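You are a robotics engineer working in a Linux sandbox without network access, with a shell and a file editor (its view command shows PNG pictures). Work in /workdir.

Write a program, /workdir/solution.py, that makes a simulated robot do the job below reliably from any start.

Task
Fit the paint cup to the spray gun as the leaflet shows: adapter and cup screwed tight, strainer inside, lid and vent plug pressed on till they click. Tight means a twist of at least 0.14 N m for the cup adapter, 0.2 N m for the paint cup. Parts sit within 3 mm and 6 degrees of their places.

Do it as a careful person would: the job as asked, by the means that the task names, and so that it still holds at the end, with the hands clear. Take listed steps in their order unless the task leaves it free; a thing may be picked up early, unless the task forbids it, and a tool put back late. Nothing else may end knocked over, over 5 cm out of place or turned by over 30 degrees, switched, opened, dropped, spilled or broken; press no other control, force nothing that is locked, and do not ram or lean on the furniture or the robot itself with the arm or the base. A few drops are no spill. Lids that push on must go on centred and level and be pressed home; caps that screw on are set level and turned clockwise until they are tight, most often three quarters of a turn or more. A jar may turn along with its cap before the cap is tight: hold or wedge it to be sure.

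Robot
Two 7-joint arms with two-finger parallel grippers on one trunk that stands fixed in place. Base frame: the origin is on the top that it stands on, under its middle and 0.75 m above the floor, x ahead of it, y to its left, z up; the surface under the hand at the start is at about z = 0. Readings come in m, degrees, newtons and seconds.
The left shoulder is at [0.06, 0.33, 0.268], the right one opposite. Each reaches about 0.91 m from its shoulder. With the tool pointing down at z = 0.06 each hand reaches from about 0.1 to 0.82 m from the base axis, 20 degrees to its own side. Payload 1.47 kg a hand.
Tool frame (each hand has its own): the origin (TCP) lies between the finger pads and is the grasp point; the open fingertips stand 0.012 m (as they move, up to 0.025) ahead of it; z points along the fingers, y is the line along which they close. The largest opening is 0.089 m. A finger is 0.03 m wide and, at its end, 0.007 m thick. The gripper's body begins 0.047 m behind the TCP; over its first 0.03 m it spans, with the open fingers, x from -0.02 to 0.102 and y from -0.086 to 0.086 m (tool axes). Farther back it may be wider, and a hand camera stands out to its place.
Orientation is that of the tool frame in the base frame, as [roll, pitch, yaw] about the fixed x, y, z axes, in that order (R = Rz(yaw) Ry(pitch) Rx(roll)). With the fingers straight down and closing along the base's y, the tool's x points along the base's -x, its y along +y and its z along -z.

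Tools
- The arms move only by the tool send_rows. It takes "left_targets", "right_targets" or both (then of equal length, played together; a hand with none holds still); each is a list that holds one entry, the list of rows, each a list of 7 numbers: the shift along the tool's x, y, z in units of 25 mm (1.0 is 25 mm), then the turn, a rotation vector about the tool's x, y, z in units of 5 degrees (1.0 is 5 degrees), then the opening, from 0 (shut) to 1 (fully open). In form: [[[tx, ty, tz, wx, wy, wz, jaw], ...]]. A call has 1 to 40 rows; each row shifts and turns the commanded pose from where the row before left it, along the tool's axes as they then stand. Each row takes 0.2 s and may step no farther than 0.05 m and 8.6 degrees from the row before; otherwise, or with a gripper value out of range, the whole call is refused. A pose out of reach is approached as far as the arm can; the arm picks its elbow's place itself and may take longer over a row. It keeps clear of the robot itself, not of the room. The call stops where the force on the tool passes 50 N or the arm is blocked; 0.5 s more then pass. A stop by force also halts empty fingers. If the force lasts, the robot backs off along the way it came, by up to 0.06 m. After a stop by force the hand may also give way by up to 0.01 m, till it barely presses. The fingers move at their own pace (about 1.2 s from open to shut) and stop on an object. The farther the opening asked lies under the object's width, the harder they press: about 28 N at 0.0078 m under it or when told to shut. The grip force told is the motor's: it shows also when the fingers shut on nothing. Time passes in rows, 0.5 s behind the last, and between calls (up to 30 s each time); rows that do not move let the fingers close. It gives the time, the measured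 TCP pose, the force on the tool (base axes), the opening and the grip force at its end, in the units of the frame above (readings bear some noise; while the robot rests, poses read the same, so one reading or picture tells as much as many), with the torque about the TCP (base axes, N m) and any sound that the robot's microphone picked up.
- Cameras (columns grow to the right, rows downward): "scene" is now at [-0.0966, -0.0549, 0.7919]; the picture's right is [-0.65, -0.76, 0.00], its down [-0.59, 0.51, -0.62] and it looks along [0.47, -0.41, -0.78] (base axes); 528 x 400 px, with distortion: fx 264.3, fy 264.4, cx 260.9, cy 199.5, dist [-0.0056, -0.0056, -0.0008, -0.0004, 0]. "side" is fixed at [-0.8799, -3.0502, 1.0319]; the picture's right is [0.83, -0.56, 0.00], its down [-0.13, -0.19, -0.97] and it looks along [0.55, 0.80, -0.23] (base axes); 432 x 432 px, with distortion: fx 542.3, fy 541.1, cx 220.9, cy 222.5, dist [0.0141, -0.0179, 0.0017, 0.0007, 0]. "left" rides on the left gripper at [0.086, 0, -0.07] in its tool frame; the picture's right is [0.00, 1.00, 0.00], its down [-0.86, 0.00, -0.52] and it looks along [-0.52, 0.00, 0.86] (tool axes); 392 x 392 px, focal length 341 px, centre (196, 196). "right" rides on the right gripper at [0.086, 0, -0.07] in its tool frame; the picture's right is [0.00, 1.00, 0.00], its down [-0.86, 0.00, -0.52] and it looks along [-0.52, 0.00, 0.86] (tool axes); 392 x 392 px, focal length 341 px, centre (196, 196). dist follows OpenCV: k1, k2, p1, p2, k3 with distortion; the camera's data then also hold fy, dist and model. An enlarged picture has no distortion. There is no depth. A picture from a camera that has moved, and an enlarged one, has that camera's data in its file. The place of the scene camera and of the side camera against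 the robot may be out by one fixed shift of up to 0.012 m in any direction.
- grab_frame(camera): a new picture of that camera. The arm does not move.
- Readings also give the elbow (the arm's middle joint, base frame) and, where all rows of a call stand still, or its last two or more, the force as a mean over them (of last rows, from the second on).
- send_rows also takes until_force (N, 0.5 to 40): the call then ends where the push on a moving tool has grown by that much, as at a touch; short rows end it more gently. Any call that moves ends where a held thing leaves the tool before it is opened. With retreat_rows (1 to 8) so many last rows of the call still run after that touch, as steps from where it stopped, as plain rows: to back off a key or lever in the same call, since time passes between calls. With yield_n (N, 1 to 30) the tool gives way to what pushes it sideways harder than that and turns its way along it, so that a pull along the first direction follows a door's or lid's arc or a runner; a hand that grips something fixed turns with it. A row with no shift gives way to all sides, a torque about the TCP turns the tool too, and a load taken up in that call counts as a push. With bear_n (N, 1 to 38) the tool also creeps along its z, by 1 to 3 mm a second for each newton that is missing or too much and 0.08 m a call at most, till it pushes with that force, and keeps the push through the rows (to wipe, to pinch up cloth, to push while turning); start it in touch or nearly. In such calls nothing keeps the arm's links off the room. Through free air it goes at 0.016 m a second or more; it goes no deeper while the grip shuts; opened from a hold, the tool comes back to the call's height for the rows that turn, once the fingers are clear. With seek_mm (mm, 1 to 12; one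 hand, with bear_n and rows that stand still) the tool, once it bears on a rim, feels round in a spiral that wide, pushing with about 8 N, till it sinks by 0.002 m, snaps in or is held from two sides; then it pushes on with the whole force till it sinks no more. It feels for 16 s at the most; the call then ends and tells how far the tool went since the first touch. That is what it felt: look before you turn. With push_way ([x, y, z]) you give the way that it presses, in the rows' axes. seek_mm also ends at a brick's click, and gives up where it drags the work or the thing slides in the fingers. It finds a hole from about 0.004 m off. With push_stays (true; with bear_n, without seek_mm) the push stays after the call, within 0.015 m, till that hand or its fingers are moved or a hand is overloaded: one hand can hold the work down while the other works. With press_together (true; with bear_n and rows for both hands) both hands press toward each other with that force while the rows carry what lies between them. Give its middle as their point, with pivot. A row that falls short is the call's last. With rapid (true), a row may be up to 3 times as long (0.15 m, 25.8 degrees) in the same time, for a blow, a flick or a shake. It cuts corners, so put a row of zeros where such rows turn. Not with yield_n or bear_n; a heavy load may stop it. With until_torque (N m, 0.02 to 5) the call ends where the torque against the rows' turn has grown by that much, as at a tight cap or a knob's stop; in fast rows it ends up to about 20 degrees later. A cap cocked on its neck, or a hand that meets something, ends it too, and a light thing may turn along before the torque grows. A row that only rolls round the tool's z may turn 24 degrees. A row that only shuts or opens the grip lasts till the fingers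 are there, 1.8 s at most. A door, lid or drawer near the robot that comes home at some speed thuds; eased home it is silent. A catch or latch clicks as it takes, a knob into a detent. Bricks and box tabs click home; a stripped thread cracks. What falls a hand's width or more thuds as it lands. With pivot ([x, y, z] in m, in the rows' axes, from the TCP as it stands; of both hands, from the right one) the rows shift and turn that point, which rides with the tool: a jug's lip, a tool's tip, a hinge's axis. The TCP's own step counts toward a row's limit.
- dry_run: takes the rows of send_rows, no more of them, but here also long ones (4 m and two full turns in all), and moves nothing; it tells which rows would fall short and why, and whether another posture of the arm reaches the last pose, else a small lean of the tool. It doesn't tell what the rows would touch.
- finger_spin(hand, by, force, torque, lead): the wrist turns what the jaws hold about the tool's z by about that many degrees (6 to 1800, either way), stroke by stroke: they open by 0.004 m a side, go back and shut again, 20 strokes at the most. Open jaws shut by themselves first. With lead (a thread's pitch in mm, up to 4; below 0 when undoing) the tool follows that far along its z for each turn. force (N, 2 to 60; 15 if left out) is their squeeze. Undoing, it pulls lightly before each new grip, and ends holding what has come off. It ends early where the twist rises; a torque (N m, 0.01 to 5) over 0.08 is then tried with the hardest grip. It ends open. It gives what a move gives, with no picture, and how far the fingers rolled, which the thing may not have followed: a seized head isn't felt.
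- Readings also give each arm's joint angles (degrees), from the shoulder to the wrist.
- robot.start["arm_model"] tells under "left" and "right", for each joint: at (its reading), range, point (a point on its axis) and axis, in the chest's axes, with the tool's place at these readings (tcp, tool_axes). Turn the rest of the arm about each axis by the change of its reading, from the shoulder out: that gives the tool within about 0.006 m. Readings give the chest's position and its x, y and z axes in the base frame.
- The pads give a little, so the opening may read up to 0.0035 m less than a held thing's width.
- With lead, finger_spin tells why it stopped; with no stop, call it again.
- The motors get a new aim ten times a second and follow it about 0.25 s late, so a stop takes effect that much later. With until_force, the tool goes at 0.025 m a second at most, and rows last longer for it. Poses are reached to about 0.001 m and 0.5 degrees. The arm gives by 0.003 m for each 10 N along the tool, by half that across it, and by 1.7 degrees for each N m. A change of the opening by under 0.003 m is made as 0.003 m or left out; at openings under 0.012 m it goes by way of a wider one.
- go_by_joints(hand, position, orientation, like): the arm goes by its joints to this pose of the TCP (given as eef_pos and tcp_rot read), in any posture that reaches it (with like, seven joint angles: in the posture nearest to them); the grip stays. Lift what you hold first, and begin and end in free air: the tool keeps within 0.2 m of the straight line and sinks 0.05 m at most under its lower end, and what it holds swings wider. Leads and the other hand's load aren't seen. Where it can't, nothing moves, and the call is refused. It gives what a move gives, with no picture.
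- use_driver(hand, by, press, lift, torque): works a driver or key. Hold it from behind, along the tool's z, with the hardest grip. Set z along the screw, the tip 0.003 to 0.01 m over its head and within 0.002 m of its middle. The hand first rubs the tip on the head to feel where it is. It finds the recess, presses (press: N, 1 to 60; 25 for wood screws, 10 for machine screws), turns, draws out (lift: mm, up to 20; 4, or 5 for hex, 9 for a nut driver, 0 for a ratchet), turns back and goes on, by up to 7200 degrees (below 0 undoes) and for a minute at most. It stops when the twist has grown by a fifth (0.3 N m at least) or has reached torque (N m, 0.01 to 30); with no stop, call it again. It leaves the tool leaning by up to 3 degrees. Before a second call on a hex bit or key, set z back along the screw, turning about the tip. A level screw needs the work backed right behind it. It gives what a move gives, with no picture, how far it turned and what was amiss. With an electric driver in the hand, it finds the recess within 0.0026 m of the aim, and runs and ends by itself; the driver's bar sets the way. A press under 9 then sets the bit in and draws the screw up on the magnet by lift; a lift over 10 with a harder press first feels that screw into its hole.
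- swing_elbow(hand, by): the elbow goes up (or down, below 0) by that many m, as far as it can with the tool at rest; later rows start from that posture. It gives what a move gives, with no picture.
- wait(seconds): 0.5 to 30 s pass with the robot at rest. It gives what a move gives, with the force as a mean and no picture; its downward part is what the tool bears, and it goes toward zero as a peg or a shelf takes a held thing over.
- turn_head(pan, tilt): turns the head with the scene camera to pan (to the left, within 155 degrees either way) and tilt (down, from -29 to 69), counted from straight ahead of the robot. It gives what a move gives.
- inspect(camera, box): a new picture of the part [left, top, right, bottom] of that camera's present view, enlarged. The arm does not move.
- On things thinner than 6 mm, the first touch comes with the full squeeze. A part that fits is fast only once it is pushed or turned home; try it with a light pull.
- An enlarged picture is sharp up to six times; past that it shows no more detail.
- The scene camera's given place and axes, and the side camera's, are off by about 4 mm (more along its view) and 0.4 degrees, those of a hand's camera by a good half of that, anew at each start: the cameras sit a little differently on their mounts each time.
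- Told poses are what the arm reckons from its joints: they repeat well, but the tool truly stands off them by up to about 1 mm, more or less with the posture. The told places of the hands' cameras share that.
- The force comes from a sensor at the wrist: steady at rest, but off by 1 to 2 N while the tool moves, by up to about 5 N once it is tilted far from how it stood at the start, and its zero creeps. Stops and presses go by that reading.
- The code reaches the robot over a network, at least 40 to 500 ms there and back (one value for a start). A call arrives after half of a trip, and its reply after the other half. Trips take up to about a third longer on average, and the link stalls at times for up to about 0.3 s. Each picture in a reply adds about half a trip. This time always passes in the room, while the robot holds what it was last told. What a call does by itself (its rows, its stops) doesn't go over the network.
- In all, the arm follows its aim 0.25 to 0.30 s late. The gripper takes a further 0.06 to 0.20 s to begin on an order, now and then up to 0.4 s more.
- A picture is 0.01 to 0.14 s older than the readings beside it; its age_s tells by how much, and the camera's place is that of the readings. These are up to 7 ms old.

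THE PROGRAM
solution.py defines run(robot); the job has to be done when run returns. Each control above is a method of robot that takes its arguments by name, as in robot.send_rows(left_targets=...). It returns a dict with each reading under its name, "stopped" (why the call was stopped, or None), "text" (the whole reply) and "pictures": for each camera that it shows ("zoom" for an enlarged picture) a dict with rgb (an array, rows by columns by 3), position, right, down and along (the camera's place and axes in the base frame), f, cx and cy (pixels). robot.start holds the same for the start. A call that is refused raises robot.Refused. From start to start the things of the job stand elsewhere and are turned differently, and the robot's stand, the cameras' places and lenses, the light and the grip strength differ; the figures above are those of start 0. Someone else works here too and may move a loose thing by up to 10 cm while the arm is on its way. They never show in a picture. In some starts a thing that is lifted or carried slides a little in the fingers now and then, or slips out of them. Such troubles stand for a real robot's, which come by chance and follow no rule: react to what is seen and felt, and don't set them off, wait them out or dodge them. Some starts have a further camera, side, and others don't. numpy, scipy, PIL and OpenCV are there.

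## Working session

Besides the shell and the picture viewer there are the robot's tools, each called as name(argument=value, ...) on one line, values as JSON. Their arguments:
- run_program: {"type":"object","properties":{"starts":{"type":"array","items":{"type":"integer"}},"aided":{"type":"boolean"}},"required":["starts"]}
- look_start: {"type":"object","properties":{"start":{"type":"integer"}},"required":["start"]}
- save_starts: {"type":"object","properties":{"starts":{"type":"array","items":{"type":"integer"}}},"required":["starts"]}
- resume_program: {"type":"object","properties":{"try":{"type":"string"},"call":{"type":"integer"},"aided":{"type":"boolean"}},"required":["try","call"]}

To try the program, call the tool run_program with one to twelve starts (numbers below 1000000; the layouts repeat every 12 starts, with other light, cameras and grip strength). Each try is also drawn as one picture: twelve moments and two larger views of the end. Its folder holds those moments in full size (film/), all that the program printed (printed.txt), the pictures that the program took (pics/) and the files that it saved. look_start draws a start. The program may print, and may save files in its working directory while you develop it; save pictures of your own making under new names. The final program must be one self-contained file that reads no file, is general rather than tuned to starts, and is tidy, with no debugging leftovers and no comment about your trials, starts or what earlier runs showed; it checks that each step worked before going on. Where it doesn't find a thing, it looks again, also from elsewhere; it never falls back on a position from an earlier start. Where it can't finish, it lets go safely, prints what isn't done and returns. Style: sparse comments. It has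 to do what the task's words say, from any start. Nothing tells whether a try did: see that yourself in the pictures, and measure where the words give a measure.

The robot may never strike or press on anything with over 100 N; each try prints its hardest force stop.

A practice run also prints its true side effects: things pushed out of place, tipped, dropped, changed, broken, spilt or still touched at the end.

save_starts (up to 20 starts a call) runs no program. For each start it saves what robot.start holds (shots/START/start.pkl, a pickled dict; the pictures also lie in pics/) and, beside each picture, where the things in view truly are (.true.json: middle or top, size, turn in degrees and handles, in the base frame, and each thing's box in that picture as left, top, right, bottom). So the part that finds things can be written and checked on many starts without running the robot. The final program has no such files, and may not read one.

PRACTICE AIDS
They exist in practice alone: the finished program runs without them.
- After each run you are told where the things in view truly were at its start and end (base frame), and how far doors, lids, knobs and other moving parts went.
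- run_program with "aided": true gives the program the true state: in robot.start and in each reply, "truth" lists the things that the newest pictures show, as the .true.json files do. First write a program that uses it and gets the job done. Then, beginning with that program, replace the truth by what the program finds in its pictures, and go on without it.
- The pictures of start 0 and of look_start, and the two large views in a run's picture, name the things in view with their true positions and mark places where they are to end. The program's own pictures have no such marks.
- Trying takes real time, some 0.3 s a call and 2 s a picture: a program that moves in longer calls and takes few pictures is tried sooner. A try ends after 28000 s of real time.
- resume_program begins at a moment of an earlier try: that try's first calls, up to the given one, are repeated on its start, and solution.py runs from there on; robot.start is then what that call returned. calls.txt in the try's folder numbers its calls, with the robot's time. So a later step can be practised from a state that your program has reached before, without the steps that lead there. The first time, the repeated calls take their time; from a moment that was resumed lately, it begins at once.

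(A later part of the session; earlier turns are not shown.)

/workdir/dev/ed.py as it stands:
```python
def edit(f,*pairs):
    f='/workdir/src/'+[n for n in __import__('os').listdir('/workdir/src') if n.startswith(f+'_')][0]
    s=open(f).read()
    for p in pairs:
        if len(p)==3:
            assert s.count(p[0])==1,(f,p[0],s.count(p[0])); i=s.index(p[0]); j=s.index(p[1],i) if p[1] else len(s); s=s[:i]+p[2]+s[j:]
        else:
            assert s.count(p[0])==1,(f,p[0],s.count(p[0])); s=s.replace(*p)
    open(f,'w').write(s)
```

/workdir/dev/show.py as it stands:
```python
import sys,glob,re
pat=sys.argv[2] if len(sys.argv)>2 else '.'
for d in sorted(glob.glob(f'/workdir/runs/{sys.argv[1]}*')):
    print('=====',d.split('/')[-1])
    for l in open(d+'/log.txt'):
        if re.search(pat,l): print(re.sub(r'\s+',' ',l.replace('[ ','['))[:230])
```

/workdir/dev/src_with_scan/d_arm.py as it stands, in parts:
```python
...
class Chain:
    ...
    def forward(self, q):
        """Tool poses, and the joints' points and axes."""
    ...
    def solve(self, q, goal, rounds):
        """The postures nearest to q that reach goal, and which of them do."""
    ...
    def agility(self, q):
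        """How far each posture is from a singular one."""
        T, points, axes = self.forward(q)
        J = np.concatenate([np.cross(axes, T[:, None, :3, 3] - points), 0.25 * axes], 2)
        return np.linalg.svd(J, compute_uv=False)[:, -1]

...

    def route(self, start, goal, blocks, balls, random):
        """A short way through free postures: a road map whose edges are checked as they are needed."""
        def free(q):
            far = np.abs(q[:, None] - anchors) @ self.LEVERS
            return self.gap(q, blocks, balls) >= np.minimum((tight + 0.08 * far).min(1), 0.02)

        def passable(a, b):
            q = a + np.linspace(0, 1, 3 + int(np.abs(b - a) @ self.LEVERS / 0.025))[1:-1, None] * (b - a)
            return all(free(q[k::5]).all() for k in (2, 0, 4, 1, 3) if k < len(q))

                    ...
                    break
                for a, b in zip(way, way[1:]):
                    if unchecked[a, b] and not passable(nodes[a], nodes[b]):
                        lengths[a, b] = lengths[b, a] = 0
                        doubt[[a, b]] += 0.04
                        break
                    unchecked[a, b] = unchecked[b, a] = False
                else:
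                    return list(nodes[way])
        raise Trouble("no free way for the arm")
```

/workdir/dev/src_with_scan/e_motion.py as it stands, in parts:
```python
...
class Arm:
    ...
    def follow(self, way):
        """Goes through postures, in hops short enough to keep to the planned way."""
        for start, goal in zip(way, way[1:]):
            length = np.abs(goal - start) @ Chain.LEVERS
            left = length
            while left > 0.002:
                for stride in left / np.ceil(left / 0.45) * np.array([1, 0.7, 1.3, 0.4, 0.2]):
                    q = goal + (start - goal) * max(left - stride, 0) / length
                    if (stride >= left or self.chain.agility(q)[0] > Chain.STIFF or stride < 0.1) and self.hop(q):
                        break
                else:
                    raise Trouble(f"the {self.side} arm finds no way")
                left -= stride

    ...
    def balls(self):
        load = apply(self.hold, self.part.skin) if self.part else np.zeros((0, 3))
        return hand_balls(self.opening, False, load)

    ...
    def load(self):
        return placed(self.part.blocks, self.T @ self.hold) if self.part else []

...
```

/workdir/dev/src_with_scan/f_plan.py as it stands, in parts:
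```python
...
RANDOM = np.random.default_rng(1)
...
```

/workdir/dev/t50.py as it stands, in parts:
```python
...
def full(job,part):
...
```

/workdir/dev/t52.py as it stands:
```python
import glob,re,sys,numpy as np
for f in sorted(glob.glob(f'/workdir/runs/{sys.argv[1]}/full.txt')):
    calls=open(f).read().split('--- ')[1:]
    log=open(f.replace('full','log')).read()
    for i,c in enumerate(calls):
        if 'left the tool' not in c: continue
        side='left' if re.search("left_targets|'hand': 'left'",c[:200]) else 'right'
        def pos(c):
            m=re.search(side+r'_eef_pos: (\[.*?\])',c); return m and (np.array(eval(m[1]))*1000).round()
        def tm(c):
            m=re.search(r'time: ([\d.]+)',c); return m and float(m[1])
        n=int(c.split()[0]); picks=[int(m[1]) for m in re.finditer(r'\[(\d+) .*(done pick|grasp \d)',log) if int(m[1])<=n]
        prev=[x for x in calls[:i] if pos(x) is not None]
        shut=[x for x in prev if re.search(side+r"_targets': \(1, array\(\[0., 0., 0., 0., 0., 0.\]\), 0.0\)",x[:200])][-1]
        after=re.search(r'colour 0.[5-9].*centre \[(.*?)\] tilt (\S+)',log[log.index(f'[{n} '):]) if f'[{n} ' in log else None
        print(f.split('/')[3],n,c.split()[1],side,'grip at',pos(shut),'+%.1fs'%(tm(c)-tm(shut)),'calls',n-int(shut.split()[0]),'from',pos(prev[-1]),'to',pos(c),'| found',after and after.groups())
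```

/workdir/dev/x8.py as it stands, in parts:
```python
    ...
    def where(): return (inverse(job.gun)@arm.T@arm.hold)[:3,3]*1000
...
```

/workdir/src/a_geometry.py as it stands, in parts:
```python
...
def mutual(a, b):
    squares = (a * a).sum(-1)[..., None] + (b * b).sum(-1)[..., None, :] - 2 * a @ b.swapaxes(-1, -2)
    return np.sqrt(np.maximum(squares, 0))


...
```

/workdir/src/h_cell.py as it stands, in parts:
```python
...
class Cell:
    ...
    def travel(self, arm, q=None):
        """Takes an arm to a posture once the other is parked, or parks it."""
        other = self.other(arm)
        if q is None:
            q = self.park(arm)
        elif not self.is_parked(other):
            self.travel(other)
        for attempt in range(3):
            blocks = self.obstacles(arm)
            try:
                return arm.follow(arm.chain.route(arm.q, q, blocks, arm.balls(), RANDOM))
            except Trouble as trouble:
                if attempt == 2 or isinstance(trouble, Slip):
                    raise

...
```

```bash
cd /workdir && python - <<'E'
import re
calls=open('runs/036_start37/full.txt').read().split('--- ')[1:]
for c in calls[112:131]+calls[144:152]:
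    L=c.split('\n'); print(L[0][:200])
    for l in L[1:]:
        if re.match(r'right_(eef|ft|torque|tcp|joint)|stopped|time|heard',l) or 'stop' in l: print('      ',l[:200])
E
for s in 36 38 39 40 41 42 43 44 45 46 47; do echo $s; python dev/show.py 036_start$s "touch|== done|trust" | sed -n '/pick cup adapter/,/fasten cup adapter/p' | grep "touch" | cut -c1-120; done
```

```text
113 send_rows {'right_targets': (3, array([-40.63,  -0.25,  11.63,  -0.09,  -1.98,  -0.4 ]), 0.0), 'until_force': 8}
       time: 209.1
       right_eef_pos: [0.2905, -0.2469, 0.2038]
       right_tcp_rot: [177.7, -74.0, -57.5]
       right_ft_force: [0.8, -0.9, -2.3]
       right_torque: [-0.25, -0.17, -0.06]
       right_joint angles: [35.1, -11.8, 35.0, 153.5, -45.0, 94.0, 148.2]
114 send_rows {'right_targets': (1, array([-4.71,  0.09,  1.17, -0.18, -0.07,  0.28]), 0.0)}
       time: 210.3
       right_eef_pos: [0.2903, -0.2466, 0.1994]
       right_tcp_rot: [177.7, -74.0, -58.0]
       right_ft_force: [0.7, -0.7, -2.4]
       right_torque: [-0.27, -0.19, -0.05]
       right_joint angles: [34.7, -10.3, 35.1, 153.1, -45.1, 94.0, 149.4]
115 send_rows {'right_targets': (1, array([-0.38,  0.12,  0.3 ,  0.3 , -0.06,  0.14]), 0.0)}
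       time: 211.6
       right_eef_pos: [0.29, -0.2473, 0.1992]
       right_tcp_rot: [179.5, -73.7, -59.7]
       right_ft_force: [0.5, -0.9, -2.6]
       right_torque: [-0.28, -0.21, -0.02]
       right_joint angles: [34.8, -10.9, 35.0, 153.4, -44.9, 93.6, 149.5]
116 send_rows {'right_targets': (1, array([-0.32, -0.49, -0.19,  0.13,  0.25, -0.32]), 0.0)}
       time: 212.8
       right_eef_pos: [0.2903, -0.2467, 0.1991]
       right_tcp_rot: [177.7, -73.9, -57.5]
       right_ft_force: [0.9, -0.7, -2.4]
       right_torque: [-0.28, -0.19, -0.07]
       right_joint angles: [34.9, -10.7, 35.1, 153.5, -45.2, 93.7, 149.2]
117 wait {'seconds': 0.6}
       time: 214.4
       right_eef_pos: [0.2903, -0.2467, 0.1991]
       right_tcp_rot: [177.8, -73.9, -57.6]
       right_ft_force: [0.8, -0.8, -2.3]
       right_torque: [-0.26, -0.18, -0.06]
       right_joint angles: [34.9, -10.7, 35.1, 153.5, -45.2, 93.7, 149.2]
118 inspect {'camera': 'right', 'box': [114, 179, 286, 351]}
119 send_rows {'right_targets': (1, array([-2.25,  4.08,  0.92, -0.2 ,  0.34,  0.16]), 0.0)}
       time: 217.3
       right_eef_pos: [0.2872, -0.2492, 0.1971]
       right_tcp_rot: [179.0, -74.5, -58.7]
       right_ft_force: [2.2, -0.6, -0.5]
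       right_torque: [-0.31, -0.29, -0.02]
       right_joint angles: [35.1, -10.6, 35.5, 154.2, -45.1, 93.8, 150.3]
120 send_rows {'right_targets': (1, array([-0.45,  0.17, -0.22, -0.35, -0.25, -0.14]), 0.0)}
       time: 218.5
       right_eef_pos: [0.2872, -0.2487, 0.1971]
       right_tcp_rot: [179.0, -74.3, -59.2]
       right_ft_force: [4.0, -1.5, 1.1]
       right_torque: [-0.34, -0.33, -0.06]
       right_joint angles: [35.0, -10.3, 35.4, 153.8, -44.8, 94.0, 150.3]
121 send_rows {'right_targets': (1, array([-0.33,  0.42,  0.2 ,  0.13, -0.04, -0.27]), 0.0)}
       time: 219.9
       right_eef_pos: [0.2872, -0.2484, 0.197]
       right_tcp_rot: [178.2, -74.4, -58.4]
       right_ft_force: [5.3, -0.8, 3.7]
       right_torque: [-0.37, -0.43, -0.02]
       right_joint angles: [35.0, -10.2, 35.5, 153.7, -44.9, 94.1, 150.2]
122 send_rows {'right_targets': (9, array([-15.58,   0.43,   4.74,   0.16,  -0.15,  -0.06]), 0.0), 'until_force': 3}
       time: 221.4
       right_eef_pos: [0.2871, -0.2485, 0.1972]
       right_tcp_rot: [178.1, -74.2, -58.3]
       right_ft_force: [1.2, -1.0, -0.6]
       right_torque: [-0.32, -0.26, -0.04]
       right_joint angles: [35.0, -10.5, 35.4, 153.8, -44.7, 93.9, 150.0]
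       stopped in row 3 (right hand): the force on the tool changed by as much as was asked; the commanded pose now lies on the row's line, as far along as the tool got
123 send_rows {'right_targets': (1, array([ 3.95, -3.53, -0.79,  0.16,  0.05, -0.03]), 0.0)}
       time: 222.7
       right_eef_pos: [0.2896, -0.2475, 0.2006]
       right_tcp_rot: [177.9, -74.1, -58.0]
       right_ft_force: [0.7, -0.9, -2.6]
       right_torque: [-0.29, -0.2, -0.04]
       right_joint angles: [34.8, -10.8, 35.2, 153.4, -45.0, 94.1, 149.2]
124 send_rows {'right_targets': (1, array([ 0.55, -0.89, -0.22,  0.07,  0.15,  0.06]), 0.0)}
       time: 223.9
       right_eef_pos: [0.2895, -0.2473, 0.2015]
       right_tcp_rot: [177.9, -74.1, -58.1]
       right_ft_force: [0.5, -0.8, -2.3]
       right_torque: [-0.26, -0.19, -0.03]
       right_joint angles: [34.8, -10.9, 35.2, 153.3, -45.0, 94.1, 149.0]
125 send_rows {'right_targets': (1, array([-0.25, -0.89,  0.24,  0.17,  0.15,  0.03]), 0.0)}
       time: 225.1
       right_eef_pos: [0.2911, -0.247, 0.2014]
       right_tcp_rot: [178.7, -74.6, -58.3]
       right_ft_force: [0.7, -1.0, -2.3]
       right_torque: [-0.26, -0.19, -0.03]
       right_joint angles: [34.8, -10.6, 35.4, 153.5, -45.6, 94.1, 149.5]
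126 send_rows {'right_targets': (11, array([-20.04,   0.5 ,   5.18,  -0.44,  -0.35,  -0.04]), 0.0), 'until_force': 3}
       time: 227.7
       right_eef_pos: [0.2905, -0.2475, 0.1889]
       right_tcp_rot: [177.7, -74.3, -57.9]
       right_ft_force: [0.3, -1.3, -1.6]
       right_torque: [-0.3, -0.17, -0.07]
       right_joint angles: [34.3, -8.0, 35.5, 153.4, -45.8, 93.5, 151.6]
       stopped in row 8 (right hand): the force on the tool changed by as much as was asked; the commanded pose now lies on the row's line, as far along as the tool got
127 send_rows {'right_targets': (2, array([ 9.43,  0.11, -2.65,  0.  ,  0.  ,  0.  ]), 0.0)}
       time: 229.2
       right_eef_pos: [0.2911, -0.2466, 0.1998]
       right_tcp_rot: [178.0, -74.2, -58.1]
       right_ft_force: [0.9, -0.6, -2.6]
       right_torque: [-0.31, -0.2, -0.08]
       right_joint angles: [34.5, -10.3, 35.3, 153.2, -45.4, 94.0, 149.5]
128 send_rows {'right_targets': (1, array([-1.07,  0.84,  0.27,  0.07,  0.05,  0.03]), 0.0)}
       time: 230.5
       right_eef_pos: [0.2904, -0.2475, 0.1981]
       right_tcp_rot: [177.8, -74.2, -57.9]
       right_ft_force: [0.8, -0.8, -2.6]
       right_torque: [-0.3, -0.19, -0.06]
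       right_joint angles: [34.5, -10.2, 35.3, 153.4, -45.3, 93.8, 149.7]
129 send_rows {'right_targets': (1, array([ 0.46, -0.2 , -0.61,  0.08,  0.05,  0.08]), 0.0)}
       time: 231.7
       right_eef_pos: [0.2898, -0.247, 0.198]
       right_tcp_rot: [177.9, -74.2, -58.0]
       right_ft_force: [0.6, -0.9, -2.6]
       right_torque: [-0.29, -0.21, -0.03]
       right_joint angles: [34.6, -10.1, 35.4, 153.3, -45.2, 94.0, 149.7]
130 send_rows {'right_targets': (1, array([ 0.76, -0.47,  0.07,  0.07,  0.05,  0.05]), 0.0)}
       time: 233.0
       right_eef_pos: [0.2908, -0.2466, 0.1986]
       right_tcp_rot: [178.5, -74.5, -58.2]
       right_ft_force: [0.4, -0.8, -2.6]
       right_torque: [-0.3, -0.22, -0.01]
       right_joint angles: [34.6, -10.1, 35.5, 153.4, -45.6, 94.0, 149.9]
131 wait {'seconds': 0.6}
       time: 234.6
       right_eef_pos: [0.2909, -0.2465, 0.1986]
       right_tcp_rot: [178.5, -74.6, -58.1]
       right_ft_force: [0.5, -0.6, -2.6]
       right_torque: [-0.31, -0.22, -0.02]
       right_joint angles: [34.6, -10.1, 35.6, 153.5, -45.7, 94.0, 149.9]
145 send_rows {'right_targets': (1, array([-1.26,  3.84,  0.83, -0.27, -1.83, -0.23]), 0.0)}
       time: 255.1
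       right_eef_pos: [0.2877, -0.2486, 0.1973]
       right_tcp_rot: [179.0, -70.9, -58.7]
       right_ft_force: [2.5, 0.3, -1.5]
       right_torque: [-0.23, -0.24, 0.01]
       right_joint angles: [35.0, -14.6, 34.4, 155.0, -43.4, 90.6, 146.7]
146 send_rows {'right_targets': (1, array([ 0.6 ,  0.97,  0.05, -0.31,  0.06,  0.04]), 0.0)}
       time: 256.3
       right_eef_pos: [0.2875, -0.2487, 0.1978]
       right_tcp_rot: [179.3, -70.7, -59.3]
       right_ft_force: [5.0, 2.4, -2.7]
       right_torque: [-0.17, -0.27, 0.08]
       right_joint angles: [35.0, -14.7, 34.3, 154.9, -43.2, 90.6, 146.7]
147 send_rows {'right_targets': (1, array([ 0.14,  0.74,  0.23, -0.04,  0.27, -0.15]), 0.0)}
       time: 257.5
       right_eef_pos: [0.2874, -0.2487, 0.1978]
       right_tcp_rot: [179.1, -70.8, -59.1]
       right_ft_force: [4.7, 2.5, -3.1]
       right_torque: [-0.18, -0.26, 0.07]
       right_joint angles: [34.9, -14.6, 34.3, 154.9, -43.2, 90.7, 146.7]
148 send_rows {'right_targets': (8, array([-14.97,   0.56,   5.52,  -0.03,   0.17,  -0.09]), 0.0), 'until_force': 3}
       time: 259.0
       right_eef_pos: [0.2873, -0.2485, 0.1969]
       right_tcp_rot: [178.6, -70.8, -58.7]
       right_ft_force: [3.6, 1.5, -4.6]
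       right_torque: [-0.22, -0.22, 0.03]
       right_joint angles: [34.9, -14.3, 34.4, 154.8, -43.2, 90.8, 146.8]
       stopped in row 3 (right hand): the force on the tool changed by as much as was asked; the commanded pose now lies on the row's line, as far along as the tool got
149 send_rows {'right_targets': (1, array([ 3.93, -3.3 , -0.8 ,  0.09,  0.16,  0.04]), 0.0)}
       time: 260.2
       right_eef_pos: [0.2895, -0.2494, 0.2016]
       right_tcp_rot: [177.7, -71.4, -58.0]
       right_ft_force: [0.6, -0.9, -2.4]
       right_torque: [-0.26, -0.18, -0.03]
       right_joint angles: [34.6, -14.4, 34.3, 154.4, -43.7, 91.5, 146.1]
150 send_rows {'right_targets': (1, array([-1.12, -1.88, -1.05,  0.33, -0.44,  0.25]), 0.0)}
       time: 261.4
       right_eef_pos: [0.2907, -0.2474, 0.2008]
       right_tcp_rot: [179.1, -71.2, -59.3]
       right_ft_force: [0.7, -0.7, -2.4]
       right_torque: [-0.27, -0.18, -0.05]
       right_joint angles: [34.5, -14.1, 34.3, 154.2, -43.8, 91.3, 146.6]
151 send_rows {'right_targets': (10, array([-18.01,   0.05,   5.94,   0.16,  -0.23,  -0.16]), 0.0), 'until_force': 3}
       time: 263.7
       right_eef_pos: [0.2897, -0.2474, 0.1921]
       right_tcp_rot: [178.7, -70.8, -58.8]
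       right_ft_force: [-1.9, -0.4, -2.5]
       right_torque: [-0.25, -0.18, -0.05]
       right_joint angles: [34.3, -12.7, 34.5, 154.4, -43.9, 90.5, 147.9]
       stopped in row 7 (right hand): the force on the tool changed by as much as was asked; the commanded pose now lies on the row's line, as far along as the tool got
152 send_rows {'right_targets': (2, array([ 7.36,  0.06, -2.56,  0.  ,  0.  ,  0.  ]), 0.0)}
       time: 265.2
       right_eef_pos: [0.2903, -0.2472, 0.2003]
       right_tcp_rot: [178.8, -70.8, -58.9]
       right_ft_force: [0.7, -1.0, -2.6]
       right_torque: [-0.27, -0.19, -0.03]
       right_joint angles: [34.5, -14.4, 34.3, 154.3, -43.6, 91.0, 146.2]
36
[140 254s] touch {} load [-0.96 -2.67 4.21] F [1.2 -1. -0.6] M [0.1 -0.05 -0.03] 
[144 261s] touch {} load [-0.37 -0.08 -0.07] F [-0.4 0.5 -0.3] M [0.08 -0.04 -0.01] 
38
[112 212s] touch {} load [0.84 -3.94 1.06] F [0.3 0.6 1.1] M [0. 0.01 0. ] 
[116 217s] touch {} load [0.03 -0.16 -2.51] F [0.5 0.4 0.8] M [-0.04 0.07 -0.04] 
39
[166 310s] touch {} load [-3.85 -1.02 0.29] F [0.5 -1.6 0.6] M [0.06 0. 0.02] 
[168 314s] touch {} load [-0.49 -0.03 -3.11] F [-0.2 -1.5 -0.3] M [0.09 -0.02 0. ] 
40
[117 216s] touch {} load [1.87 -4.19 1.14] F [-1.7 2. -0.8] M [-0.28 -0.18 0.17] 
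[119 220s] touch {} load [-0.28 -0.12 -2.22] F [-2.1 2. -0.5] M [-0.29 -0.14 0.16] 
41
[118 227s] touch {} load [-1.18 -4.45 0.63] F [-0.5 0.3 1.4] M [-0.11 0.02 -0.09] 
[120 231s] touch {} load [0.02 0.05 -2.92] F [-1.1 0.5 0.9] M [-0.06 0.03 -0.07] 
42
[108 221s] touch {} load [-0.82 3.91 1.1 ] F [-0.1 -0.1 0.8] M [0.02 0.03 0. ] 
[112 226s] touch {} load [0.3 0.13 -2. ] F [-0.1 -0.4 0.7] M [0.01 0. 0. ] 
43
[97 223s] touch {} load [150.36 159.76 -162.88] F [0.2 0.1 -0.1] M [-0.01 0.03 -0.02] 
[147 309s] touch {} load [3.12 -1.81 0.32] F [0.1 -0.3 0.3] M [0.04 0.02 0.01] 
[151 316s] touch {} load [0.13 0.11 -3.03] F [-0.8 0.6 -0.4] M [-0.01 -0.02 0.01] 
44
[110 244s] touch {} load [0.53 -4.25 0.99] F [-1. -4.2 -0.2] M [0.16 -0.07 0.11] 
[114 251s] touch {} load [-0.01 0.08 -2.49] F [-0.3 -3.5 -0.8] M [0.18 -0.06 0.13] 
45
[215 361s] touch {} load [-1.18 -3.71 0.28] F [-0.3 -1.6 0.8] M [0.04 -0.02 -0.09] 
[217 364s] touch {} load [-0.09 -0.02 -2.9 ] F [-0.4 -1.7 0.9] M [0.02 0. -0.03] 
46
[189 375s] touch {} load [178.72 112.71 -163.16] F [-0.1 0.5 0.1] M [-0.05 -0.04 -0.01] 
[267 494s] touch {} load [-1.69 -3.9 1. ] F [0. -0.2 0.6] M [0. -0.01 0.02] 
[271 501s] touch {} load [0.1 -0.04 -2.66] F [-0.5 -0.4 0.4] M [0.02 0.02 -0.01] 
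47
[125 218s] touch {} load [-138.87 -100.85 -164.08] F [-0.5 0.1 0.7] M [0.02 -0.04 0. ] 
[167 288s] touch {} load [2.34 -3.2 0.04] F [1.1 0.5 1.4] M [0.13 -0.02 -0.11] 
[171 294s] touch {} load [0.5 0.26 -3.46] F [0.4 0.6 1.3] M [0.14 -0.06 -0.12] 
```

```bash
cd /workdir && python dev/t52.py "0[23][0236]_*"; python - <<'E'
import re
calls=open('/workdir/runs/036_start38/full.txt').read().split('--- ')[1:]
for c in calls[312:325]:
    L=c.split('\n'); print(L[0][:150])
    for l in L[1:]:
        if re.match(r'right_(eef|tcp|joint|open)|stopped|time|heard',l) or 'stop' in l: print('      ',l[:200])
E
python dev/show.py 036_start36 "." | cut -c1-200 | sed -n '/pick cup adapter/,/fasten cup adapter/p'
```

```text
020_start0 435 go_by_joints right grip at [ 176. -246.   47.] +19.6s calls 16 from [375. -66. 232.] to [403. -89. 239.] | found None
020_start4 417 go_by_joints left grip at [ 197. -310.   38.] +44.1s calls 11 from [227. -40. 245.] to [ 256. -103.  383.] | found None
022_start12 268 go_by_joints right grip at [ 208. -422.   35.] +7.2s calls 6 from [ 266. -469.  180.] to [ 266. -469.  180.] | found None
022_start13 356 go_by_joints right grip at [ 215. -296.   41.] +8.7s calls 5 from [149. -57. 144.] to [118.  74. 263.] | found None
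022_start13 358 go_by_joints right grip at [ 215. -296.   41.] +11.7s calls 7 from [118.  74. 263.] to [118.  74. 263.] | found None
026_start23 723 send_rows right grip at [ 218. -303.   36.] +13.4s calls 8 from [ 251. -488.   53.] to [ 251. -488.   44.] | found (' 239.38 -503.33    8.61', '90.4')
026_start23 762 send_rows right grip at [ 249. -491.   28.] +2.5s calls 2 from [ 249. -492.   48.] to [ 249. -492.   51.] | found (' 256.65 -502.73    7.43', '90.5')
033_start25 542 send_rows right grip at [ 213. -286.   38.] +9.8s calls 6 from [186. -69.  90.] to [186. -70.  58.] | found ('219.16  50.05   7.79', '90.5')
033_start28 425 go_by_joints left grip at [ 170. -102.   29.] +11.1s calls 8 from [ 362. -129.  220.] to [ 406. -140.  278.] | found ('390.35 252.32   8.39', '90.3')
033_start29 161 go_by_joints right grip at [ 182. -332.   57.] +8.1s calls 5 from [ 201. -355.  108.] to [ 208. -332.  172.] | found (' 198.35 -341.96   25.12', '0.4')
033_start30 260 go_by_joints right grip at [ 182. -408.   35.] +6.0s calls 5 from [ 196. -416.   93.] to [ 260. -452.  139.] | found None
033_start34 313 go_by_joints right grip at [ 82. 124.  28.] +10.3s calls 6 from [301. 138. 195.] to [340.   1. 151.] | found ('340.61  18.64   4.68', '82.3')
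033_start34 315 go_by_joints right grip at [ 82. 124.  28.] +13.6s calls 8 from [340.   1. 151.] to [340.   1. 151.] | found ('340.61  18.64   4.68', '82.3')
036_start38 323 go_by_joints right grip at [ 212. -321.   38.] +9.4s calls 7 from [ 330. -518.  213.] to [ 388. -565.  292.] | found None
036_start39 86 send_rows right grip at [ 350. -209.   41.] +1.9s calls 1 from [ 350. -209.   41.] to [ 355. -207.   60.] | found (' 348.77 -217.29   18.65', '92.0')
036_start46 329 go_by_joints right grip at [ 82. 126.  28.] +9.6s calls 6 from [ 90. 121. 116.] to [155.  92. 143.] | found ('144.77  37.66  13.12', '82.4')
313 send_rows {'right_targets': (1, array([-6.25,  0.29, 13.16,  0.2 ,  0.02, -0.27]), 0.248), 'until_force': 6}
       time: 557.9
       right_eef_pos: [0.2118, -0.3269, 0.0505]
       right_tcp_rot: [170.2, 0.4, -117.5]
       right_opening: 0.0219
       right_joint angles: [74.4, 49.7, -99.5, 164.2, -121.0, -59.7, -143.6]
314 send_rows {'right_targets': (1, array([ 0.67,  0.16, -0.25, -0.2 , -0.26,  0.19]), 0.248), 'until_force': 6}
       time: 558.7
       right_eef_pos: [0.2109, -0.3275, 0.0506]
       right_tcp_rot: [170.1, 0.8, -117.7]
       right_opening: 0.0219
       right_joint angles: [73.8, 49.2, -99.7, 164.5, -121.1, -59.6, -144.2]
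315 send_rows {'right_targets': (4, array([-6.46, -0.36, 13.44, -0.1 ,  0.17,  0.06]), 0.248), 'until_force': 4}
       time: 560.0
       right_eef_pos: [0.2119, -0.3211, 0.0382]
       right_tcp_rot: [170.1, 0.8, -117.8]
       right_opening: 0.0219
       right_joint angles: [73.2, 48.3, -95.8, 164.9, -118.0, -57.5, -144.1]
316 send_rows {'right_targets': (1, array([0., 0., 0., 0., 0., 0.]), 0.0)}
       time: 561.4
       right_eef_pos: [0.2119, -0.3211, 0.0382]
       right_tcp_rot: [170.1, 0.8, -117.8]
       right_opening: 0.0149
       right_joint angles: [73.2, 48.3, -95.8, 164.9, -118.0, -57.5, -144.2]
317 send_rows {'right_targets': (4, array([  8.04,   0.02, -17.85,   0.  ,   0.  ,   0.  ]), 0.0)}
       time: 562.8
       right_eef_pos: [0.2113, -0.3298, 0.0558]
       right_tcp_rot: [170.0, 0.6, -117.8]
       right_opening: 0.0149
       right_joint angles: [74.2, 49.2, -100.9, 163.9, -122.7, -60.1, -143.3]
318 send_rows {'right_targets': (3, array([ 20.69,   0.12, -45.52,   0.  ,   0.  ,   0.  ]), 0.0)}
       time: 564.0
       right_eef_pos: [0.2085, -0.3532, 0.1004]
       right_tcp_rot: [169.9, 0.4, -117.8]
       right_opening: 0.0149
       right_joint angles: [73.4, 51.6, -111.8, 160.6, -132.5, -66.7, -144.1]
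319 wait {'seconds': 0.6}
       time: 565.1
       right_eef_pos: [0.2086, -0.3529, 0.1005]
       right_tcp_rot: [169.9, 0.4, -117.8]
       right_opening: 0.0149
       right_joint angles: [73.5, 51.7, -111.9, 160.7, -132.5, -66.8, -144.1]
320 inspect {'camera': 'right', 'box': [140, 239, 250, 349]}
321 go_by_joints {'hand': 'right', 'position': [0.2207291590146635, -0.415440181158773, 0.13976772557796832], 'orientation': [174.8188757696653, -8.97
       time: 568.6
       right_eef_pos: [0.2211, -0.4161, 0.1397]
       right_tcp_rot: [174.8, -8.8, -108.0]
       right_opening: 0.0143
       right_joint angles: [74.3, 51.3, -119.8, 153.2, -142.6, -62.4, -148.1]
322 go_by_joints {'hand': 'right', 'position': [0.32946154176069714, -0.5186810221770298, 0.21306524287849066], 'orientation': [-153.34904420765366, -
       time: 569.7
       right_eef_pos: [0.3295, -0.5183, 0.2132]
       right_tcp_rot: [-153.4, -20.2, -126.0]
       right_opening: 0.0143
       right_joint angles: [76.0, 51.8, -125.7, 141.8, -137.3, -45.4, -133.0]
323 go_by_joints {'hand': 'right', 'position': [0.41926075287814757, -0.5897122240383483, 0.35813112659418644], 'orientation': [-118.5116982511092, -1
       time: 570.8
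       right_eef_pos: [0.3875, -0.5651, 0.2916]
       right_tcp_rot: [-132.8, -17.5, -137.9]
       right_opening: 0.0
       right_joint angles: [76.1, 51.6, -129.1, 134.6, -133.6, -36.1, -124.8]
       heard: thud
       stopped (right hand): the held thing left the tool; the commanded pose is now the measured one
324 wait {'seconds': 1.5}
       time: 572.9
       right_eef_pos: [0.3857, -0.5649, 0.2872]
       right_tcp_rot: [-133.6, -17.5, -137.8]
       right_opening: 0.0
       right_joint angles: [75.8, 51.4, -128.7, 134.8, -133.7, -36.3, -124.8]
       heard: thud
325 go_by_joints {'hand': 'right', 'position': [0.5093078707260534, -0.5525348815969481, 0.41506014957570597], 'orientation': [-105.35263964334732, 36
       time: 574.5
       right_eef_pos: [0.5092, -0.5526, 0.4144]
       right_tcp_rot: [-105.4, 37.1, -150.9]
       right_opening: 0.0
       right_joint angles: [87.4, 48.8, -130.3, 131.1, -110.5, -10.3, -87.1]
[117 211s] == done pick cup adapter 
[126 230s] fit 9 held share 0.69 [0.69] [271.34 -279.34 233.07] z[0. 0.01 1. ] moved [0.07 0.44 0.13] [0.18 0.37 0.2 ] 
[126 230s] vantage [-0. 0. 0.] 
[129 234s] fit 10 sight_stack share 0.58 [0.58] [270.79 -279.86 176.33] z[-0. -0. 1.] moved [-0.64 -0.65 0.33] [0.05 -0. -0. ] 
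[130 237s] fit 11 held share 0.69 [0.69] [271.75 -279.26 195.71] z[-0.01 0. 1. ] moved [-0.04 -0.02 0.05] [0.12 -0.42 0.13] 
[136 246s] fit 12 held share 0.66 [0.66] [270.75 -280.24 182.38] z[0. -0.01 1. ] moved [-0.11 -0.19 -0.01] [0.06 -0.09 0.07] 
[140 254s] touch {} load [-0.96 -2.67 4.21] F [1.2 -1. -0.6] M [0.1 -0.05 -0.03] 
[144 261s] touch {} load [-0.37 -0.08 -0.07] F [-0.4 0.5 -0.3] M [0.08 -0.04 -0.01] 
[147 264s] == done insert 
[156 273s] fit 13 check_on_gun share 0.68 [0.68] [270.48 -277.48 173.37] z[-0. -0.02 1. ] moved [-0.33 2.14 0.36] [0.87 -0.03 0. ] 
[160 365s] spin 1224.0 rolled 1030.0 strokes 7 [271.2 -278.3 206.7] [0.05 0. -0.02] 
[161 392s] finger_spin stopped: the twist at the wrist rose to the torque asked for 
[161 392s] spin 240 rolled 40.0 strokes 2 [270.9 -278.1 206.2] [0.06 -0.04 -0.02] 
[166 397s] fit 14 check_on_gun share 0.72 [0.72] [270.05 -277.78 168.7 ] z[0.02 -0.01 1. ] moved [-0.16 -0.23 0.29] [0.62 0.91 0. ] 
[166 397s] == done fasten cup adapter 
```

View /workdir/runs/036_start38/film.png

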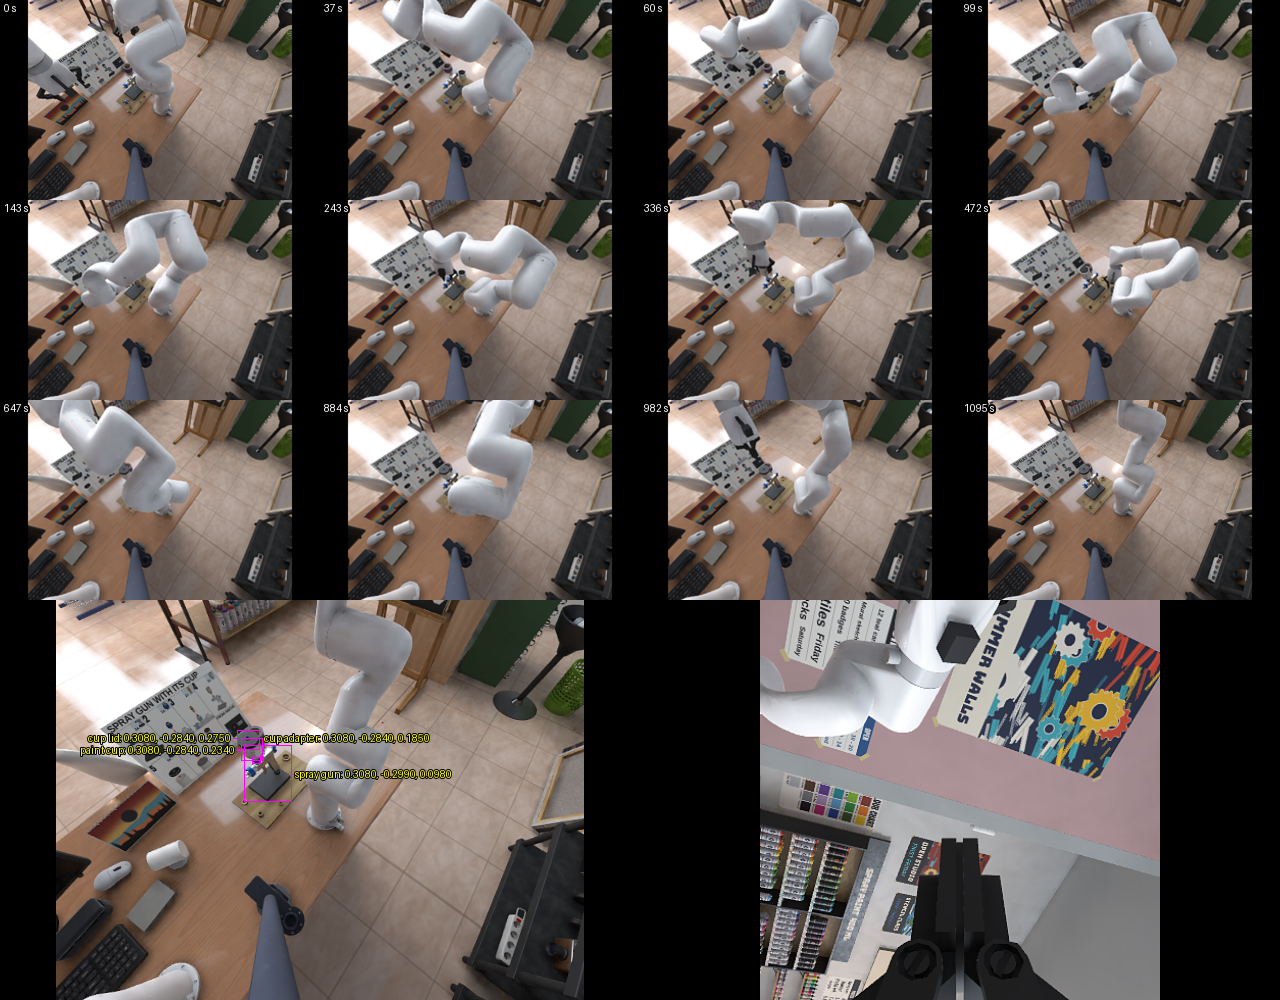

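```bash
cd /workdir && cat > dev/t55.py <<'E'
# carries: excursion and speed
import glob,re,sys,numpy as np
for f in sorted(glob.glob(f'/workdir/runs/{sys.argv[1]}/full.txt')):
    calls=open(f).read().split('--- ')[1:]; log=open(f.replace('full','log')).read()
    mid=np.array(re.findall(r'board \[(.*?)\]',log)[-1].split(),float)
    out=[]
    for m in re.finditer(r'\[(\d+) \d+s\] == done pick (?:\w+) (\w+)',log):
        n=int(m[1]); P=[];T=[]; side=None
        for c in calls[n:]:
            if c.split()[1]!='go_by_joints':
                if P: break
                continue
            side=re.search("'hand': '(\w+)'",c)[1]
            if not P:
                prev=[x for x in calls[:n] if side+'_eef_pos' in x][-1]; P.append(np.array(eval(re.search(side+r'_eef_pos: (\[.*?\])',prev)[1]))*1000)
            P.append(np.array(eval(re.search(side+r'_eef_pos: (\[.*?\])',c)[1]))*1000); T.append(float(re.search(r'time: ([\d.]+)',c)[1]))
        if not P: continue
        P=np.array(P); r=np.linalg.norm((P-mid)[:,:2],axis=1); st=np.linalg.norm(np.diff(P,axis=0),axis=1)
        out.append(f'{m[2][:4]} n{len(st)} L{st.sum():.0f} r{r[0]:.0f}/{r.max():.0f} z{P[:,2].max():.0f} hop{st.max():.0f}')
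    print(f.split('/')[3][-2:],' | '.join(out))
E
python dev/t55.py "036*"
```

```text
36 adap n7 L407 r118/201 z258 hop89 | stra n3 L227 r146/146 z300 hop122 | cup n4 L288 r137/145 z327 hop89 | lid n4 L389 r109/170 z354 hop117 | plug n3 L283 r82/82 z444 hop106
37 adap n5 L418 r181/247 z288 hop148 | adap n4 L340 r243/243 z257 hop133 | stra n4 L468 r106/199 z300 hop134 | cup n4 L310 r136/165 z328 hop105 | lid n5 L497 r201/201 z352 hop157 | plug n7 L881 r85/234 z390 hop248 | plug n5 L508 r226/244 z377 hop190
38 adap n4 L249 r139/185 z255 hop107 | stra n3 L271 r171/171 z298 hop117 | cup n3 L295 r136/136 z327 hop107 | lid n3 L402 r132/173 z355 hop211 | plug n3 L350 r81/278 z292 hop166
39 adap n7 L399 r113/172 z338 hop89 | stra n3 L252 r97/97 z299 hop101 | cup n4 L270 r135/150 z326 hop118 | lid n4 L409 r133/133 z371 hop131 | plug n7 L574 r112/204 z424 hop125
40 adap n4 L253 r148/158 z258 hop69 | stra n4 L306 r87/122 z309 hop88 | cup n6 L442 r181/187 z341 hop114 | lid n5 L486 r110/177 z393 hop188 | plug n2 L186 r65/215 z95 hop93 | plug n3 L457 r231/231 z361 hop232
41 adap n6 L494 r196/245 z254 hop111 | stra n2 L275 r97/111 z305 hop175 | cup n6 L431 r307/307 z312 hop88 | lid n5 L458 r208/211 z351 hop126 | plug n3 L482 r136/234 z371 hop177
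42 adap n2 L188 r137/137 z270 hop137 | stra n2 L278 r151/151 z300 hop146 | cup n2 L309 r282/282 z310 hop160 | lid n4 L413 r121/157 z354 hop132 | plug n5 L398 r88/146 z375 hop143
43 adap n2 L208 r77/218 z104 hop115 | adap n6 L670 r209/209 z369 hop161 | stra n4 L255 r123/123 z304 hop76 | cup n3 L242 r136/136 z327 hop117 | lid n9 L835 r137/356 z401 hop191 | plug n4 L411 r191/191 z368 hop154
44 adap n4 L247 r218/218 z255 hop67 | stra n5 L310 r119/131 z311 hop87 | cup n5 L537 r220/241 z307 hop153 | lid n6 L521 r161/161 z352 hop124 | plug n8 L518 r69/204 z276 hop80 | plug n5 L410 r192/192 z372 hop117
45 adap n7 L375 r75/75 z350 hop99 | stra n3 L281 r111/111 z300 hop111 | cup n3 L297 r136/136 z327 hop126 | lid n9 L1075 r148/360 z495 hop188 | plug n5 L732 r93/221 z407 hop185 | plug n4 L623 r213/213 z416 hop181
46 adap n9 L732 r186/213 z335 hop145 | adap n8 L452 r232/232 z292 hop87 | stra n2 L105 r205/205 z143 hop77 | stra n7 L500 r137/189 z296 hop121 | cup n5 L342 r265/269 z311 hop84 | lid n5 L486 r137/138 z399 hop215 | plug n9 L890 r66/198 z423 hop155 | plug n5 L472 r185/194 z360 hop159
47 adap n3 L276 r105/256 z122 hop98 | adap n3 L273 r234/234 z257 hop96 | stra n3 L302 r149/149 z298 hop142 | cup n5 L420 r255/255 z307 hop127 | lid n8 L1347 r134/406 z594 hop226 | plug n2 L119 r114/213 z89 hop61 | plug n7 L600 r216/216 z436 hop152/workdir/dev/t55.py:13: SyntaxWarning: invalid escape sequence '\w'
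  side=re.search("'hand': '(\w+)'",c)[1]
```

```bash
cd /workdir && python - <<'E'
exec(open('dev/ed.py').read())
edit('d',("""    def route(self, start, goal, blocks, balls, random):
""",'''    def reined(self, way, free, passable):
        """The way, bent so that the tool keeps as near to the straight line as there is room for."""
        q = np.vstack([np.linspace(a, b, 2 + 2 * int(np.abs(b - a) @ self.LEVERS / 0.11), endpoint=False)
                       for a, b in zip(way, way[1:])] + [way[-1]])
        start, goal = self.forward(q[[0, -1]])[0][:, :3, 3]
        line, inner = np.linspace(start, goal, 50), q[1:-1]
        for _ in range(6):
            for _ in range(8):
                T, points, axes = self.forward(inner)
                tool = T[:, :3, 3]
                miss = line[mutual(tool, line).argmin(1)] - tool
                miss *= 0.008 / (np.linalg.norm(miss, axis=1, keepdims=True) + 0.02)
                J = np.cross(axes, tool[:, None] - points) / self.LEVERS[:, None]
                pull = J @ np.linalg.solve(J.transpose(0, 2, 1) @ J + 0.02 * np.eye(3), miss[..., None])
                bent = inner + pull[..., 0] / self.LEVERS + 0.45 * np.diff(q, 2, axis=0)
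                bent = np.clip(bent, self.limits[:, 0] + 0.07, self.limits[:, 1] - 0.07)
                inner[:] = np.where(free(bent)[:, None], bent, inner)
            stops = [way[0], *q[2:-1:2][self.agility(q[2:-1:2]) > self.STIFF], way[-1]] if len(q) > 3 else way
            if all(passable(a, b) for a, b in zip(stops, stops[1:])):
                way = stops
        return way

    def route(self, start, goal, blocks, balls, random, laden=False):
'''),
("                    return list(nodes[way])\n","                    return self.reined(nodes[way], free, passable) if laden else nodes[way]\n"))
edit('e',('''        """Goes through postures, in hops short enough to keep to the planned way."""
''','''        """Goes through postures, in hops short enough to keep to the planned way and not to fling a load."""
        longest = 0.14 if self.part else 0.45
'''),
("left / np.ceil(left / 0.45) * np.array([1, 0.7, 1.3, 0.4, 0.2]):","left / np.ceil(left / longest) * np.array([1, 0.7, 1.3, 2, 3, 0.4, 0.2]):"))
edit('h',("arm.chain.route(arm.q, q, blocks, arm.balls(), RANDOM))","arm.chain.route(arm.q, q, blocks, arm.balls(), RANDOM, arm.part is not None))"))
E
grep -n "stride" src/e_motion.py; cat dev/t43.py; sed -n 1,40p dev/t29.py; cat dev/mock.py | head -80
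```

```text
92:                for stride in left / np.ceil(left / longest) * np.array([1, 0.7, 1.3, 2, 3, 0.4, 0.2]):
93:                    q = goal + (start - goal) * max(left - stride, 0) / length
94:                    if (stride >= left or self.chain.agility(q)[0] > Chain.STIFF or stride < 0.1) and self.hop(q):
98:                left -= stride
import sys; A=sys.argv[1:]; sys.argv=['x','']
exec(open('/workdir/dev/t28.py').read())
for a in A:
    run,st,k=a.split(':'); job=load_job(int(run.split('start')[1]),f'runs/{run}/{st}.pkl'); print('==',a); full(job,PARTS[int(k)])
exec(open('/workdir/dev/lib.py').read())
import re
N={p.name:p for p in PARTS}
def mkview(v):
    w=View(v[0],v[1],v[2]); w.front=cv2.resize(v[3].astype('f4'),(392,392),interpolation=cv2.INTER_NEAREST); return w
if __name__=='__main__':
  for f in sorted(glob.glob(f'runs/{sys.argv[1]}/data/id*.pkl')):
    name,vs,spot,sup=pickle.load(open(f,'rb'))
    if name[-4:].strip() not in sys.argv[2]: continue
    n=int(f.split('id')[-1][:-4]); old=re.search(rf'fit {n} id_\w+ share ([\d.]+).*\n.*centre \[(.*?)\] tilt ([\d.]+)',open(os.path.dirname(f)+'/../log.txt').read())
    views=[mkview(v) for v in vs]; t=time.time(); fit=identify(N[name],views,spot,[Block(T,h) for T,h in sup]); c=apply(fit.T,N[name].shape.middle)*1000
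    dev=np.linalg.norm(c-np.array(old.group(2).split(),float))
    if abs(fit.share-float(old.group(1)))>.04 or dev>1.5 or fit.share<.55: print(f.split('/')[1][4:],n,name[-4:],old.group(1),'->',round(fit.share,2),c.round(),'tilt',old.group(3),round(angle(fit.T[:3,2],Z)),'col',round(colouring(N[name],fit.T,views),2),f'{time.time()-t:.1f}s')
exec(open('/workdir/dev/lib.py').read())
class Mock:
    class Refused(Exception): pass
    def __init__(s,i):
        s.start=pickle.load(open(f'/workdir/shots/{i}/start.pkl','rb')); s.r={k:v for k,v in s.start.items() if k.startswith(('left_','right_'))}; s.r.update(stopped=None,text=''); s.n=0
    def go_by_joints(s,hand,position,orientation,like):
        s.n+=1; s.r.update({hand+'_eef_pos':position,hand+'_tcp_rot':orientation,hand+'_joint angles':like}); return dict(s.r)
    def wait(s,seconds): return dict(s.r)
def load_job(start,state):
    job=Job(Mock(start%12)); d=pickle.load(open(state,'rb')); N={p.name:p for p in PARTS}; N[None]=None
    job.middle,job.board,job.gun=d['middle'],d['board'],d['gun']; job.places={N[k]:v for k,v in d['places'].items()}; job.fitted=[N[k] for k in d['fitted']]
    for a in job.arms: a.q=job.park(a); a.T=a.chain.forward(a.q)[0][0]
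    for p in job.fitted: job.set_on_gun(p,p.seat)
    return job
```

```bash
cd /workdir && cat dev/t28.py; cat dev/lib.py | head -30
```

```text
__name__='x'; exec(open('/workdir/dev/t13.py').read())
def full(job,part):
    for k in range(4):
        t=time.time(); g=job.plan(part,spun(job.on_gun(part.rest)),MOUNTING_LEANS); direct=bool(g)
        m=spun(job.on_gun(part.rest)); g=g or job.plan_relay(part,m); direct=direct or (g and g.goals is m); t1=time.time()
        if not g: print(part.name[-7:],'NONE',f'{t1-t:.0f}s'); return
        arm=g.pick.arm; arm.opening=g.gape; msg=''
        for a in job.arms: a.q=job.park(a)
        try:
            w1=arm.chain.route(arm.q,g.pick.q,job.obstacles(arm),arm.balls(),RANDOM); t2=time.time()
            P=job.places.pop(part); arm.q=g.pick.q; arm.part,arm.hold=part,g.hold; arm.opening=part.width
            put=plan_put(arm,part,g.hold,g.goals,job.obstacles(arm),g.gape if not direct else part.width+.01)
            w=arm.chain.route(arm.q,put.q,job.obstacles(arm),arm.balls(),RANDOM); arm.q=put.q
            msg=f'way {len(w1)} {t2-t1:.0f}s carry {len(w)} {(np.abs(np.diff(w,axis=0))@Chain.LEVERS).sum():.2f} top {arm.chain.forward(np.array(w))[0][:,2,3].max():.2f} {time.time()-t2:.0f}s'
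        except Trouble as e: print(part.name[-7:],d(g),'TROUBLE',e); arm.part=None; job.places.pop(part,None); return
        arm.part=None
        print(part.name[-7:],'' if direct else 'RELAY',f'{g.cost:.1f} {arm.side[0]} {"SKEW " if abs(g.hold[1,2])>.1 else ""}{g.lean[0]:.0f} {t1-t:.0f}s',msg,'' if direct else ((inverse(job.board)@put.T@g.hold)[:2,3]*1000).round(),flush=True)
        if direct: return
        job.places[part]=put.T@g.hold
for f in sys.argv[2:]:
    for run in sorted(glob.glob(f'runs/{f}')):
        n=int(run.split('start')[1]); st=sorted(glob.glob(run+'/s[0-9]*.pkl'),key=lambda s:int(s.split('/s')[-1][:-4]))[0]
        job=load_job(n,st); print('==',run)
        for k,part in enumerate(PARTS):
            if part not in job.places: print('missing',part.name); continue
            if str(k) in sys.argv[1]: full(job,part)
            job.fitted.append(part); job.set_on_gun(part,part.seat)
import os
import glob,pickle,sys,json,time
for _f in sorted(glob.glob('/workdir/src/[a-z]_*.py')): exec(compile(open(_f).read(),_f,'exec'))
np.set_printoptions(precision=2,suppress=True,linewidth=200)
def rpy(r): return Rotation.from_euler('xyz', r, degrees=True).as_matrix()
def draw(fit,i,gamma=0.75,scale=1):
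    v=fit.views[i]; im=(255*(v.rgb[:,:,::-1]/255.)**gamma).astype('u1').copy()
    if scale!=1: im=cv2.resize(im,None,fx=scale,fy=scale,interpolation=cv2.INTER_CUBIC)
    o=fit.outline(i)
    for (u,w),k in zip(o[4],o[2]):
        cv2.circle(im,(int(round(((u+.5)*scale-.5)*16)),int(round(((w+.5)*scale-.5)*16))),10,(0,255,0) if k else (255,0,255),-1,cv2.LINE_AA,4)
    return im
def sheet(ims,cols,name='/workdir/dev/a.png',size=None):
    if size: ims=[cv2.resize(i,(size,size),interpolation=cv2.INTER_AREA) for i in ims]
    ims=list(ims)+[np.zeros_like(ims[0])]*(-len(ims)%cols)
    cv2.imwrite(name,np.vstack([np.hstack(ims[i:i+cols]) for i in range(0,len(ims),cols)]))
```

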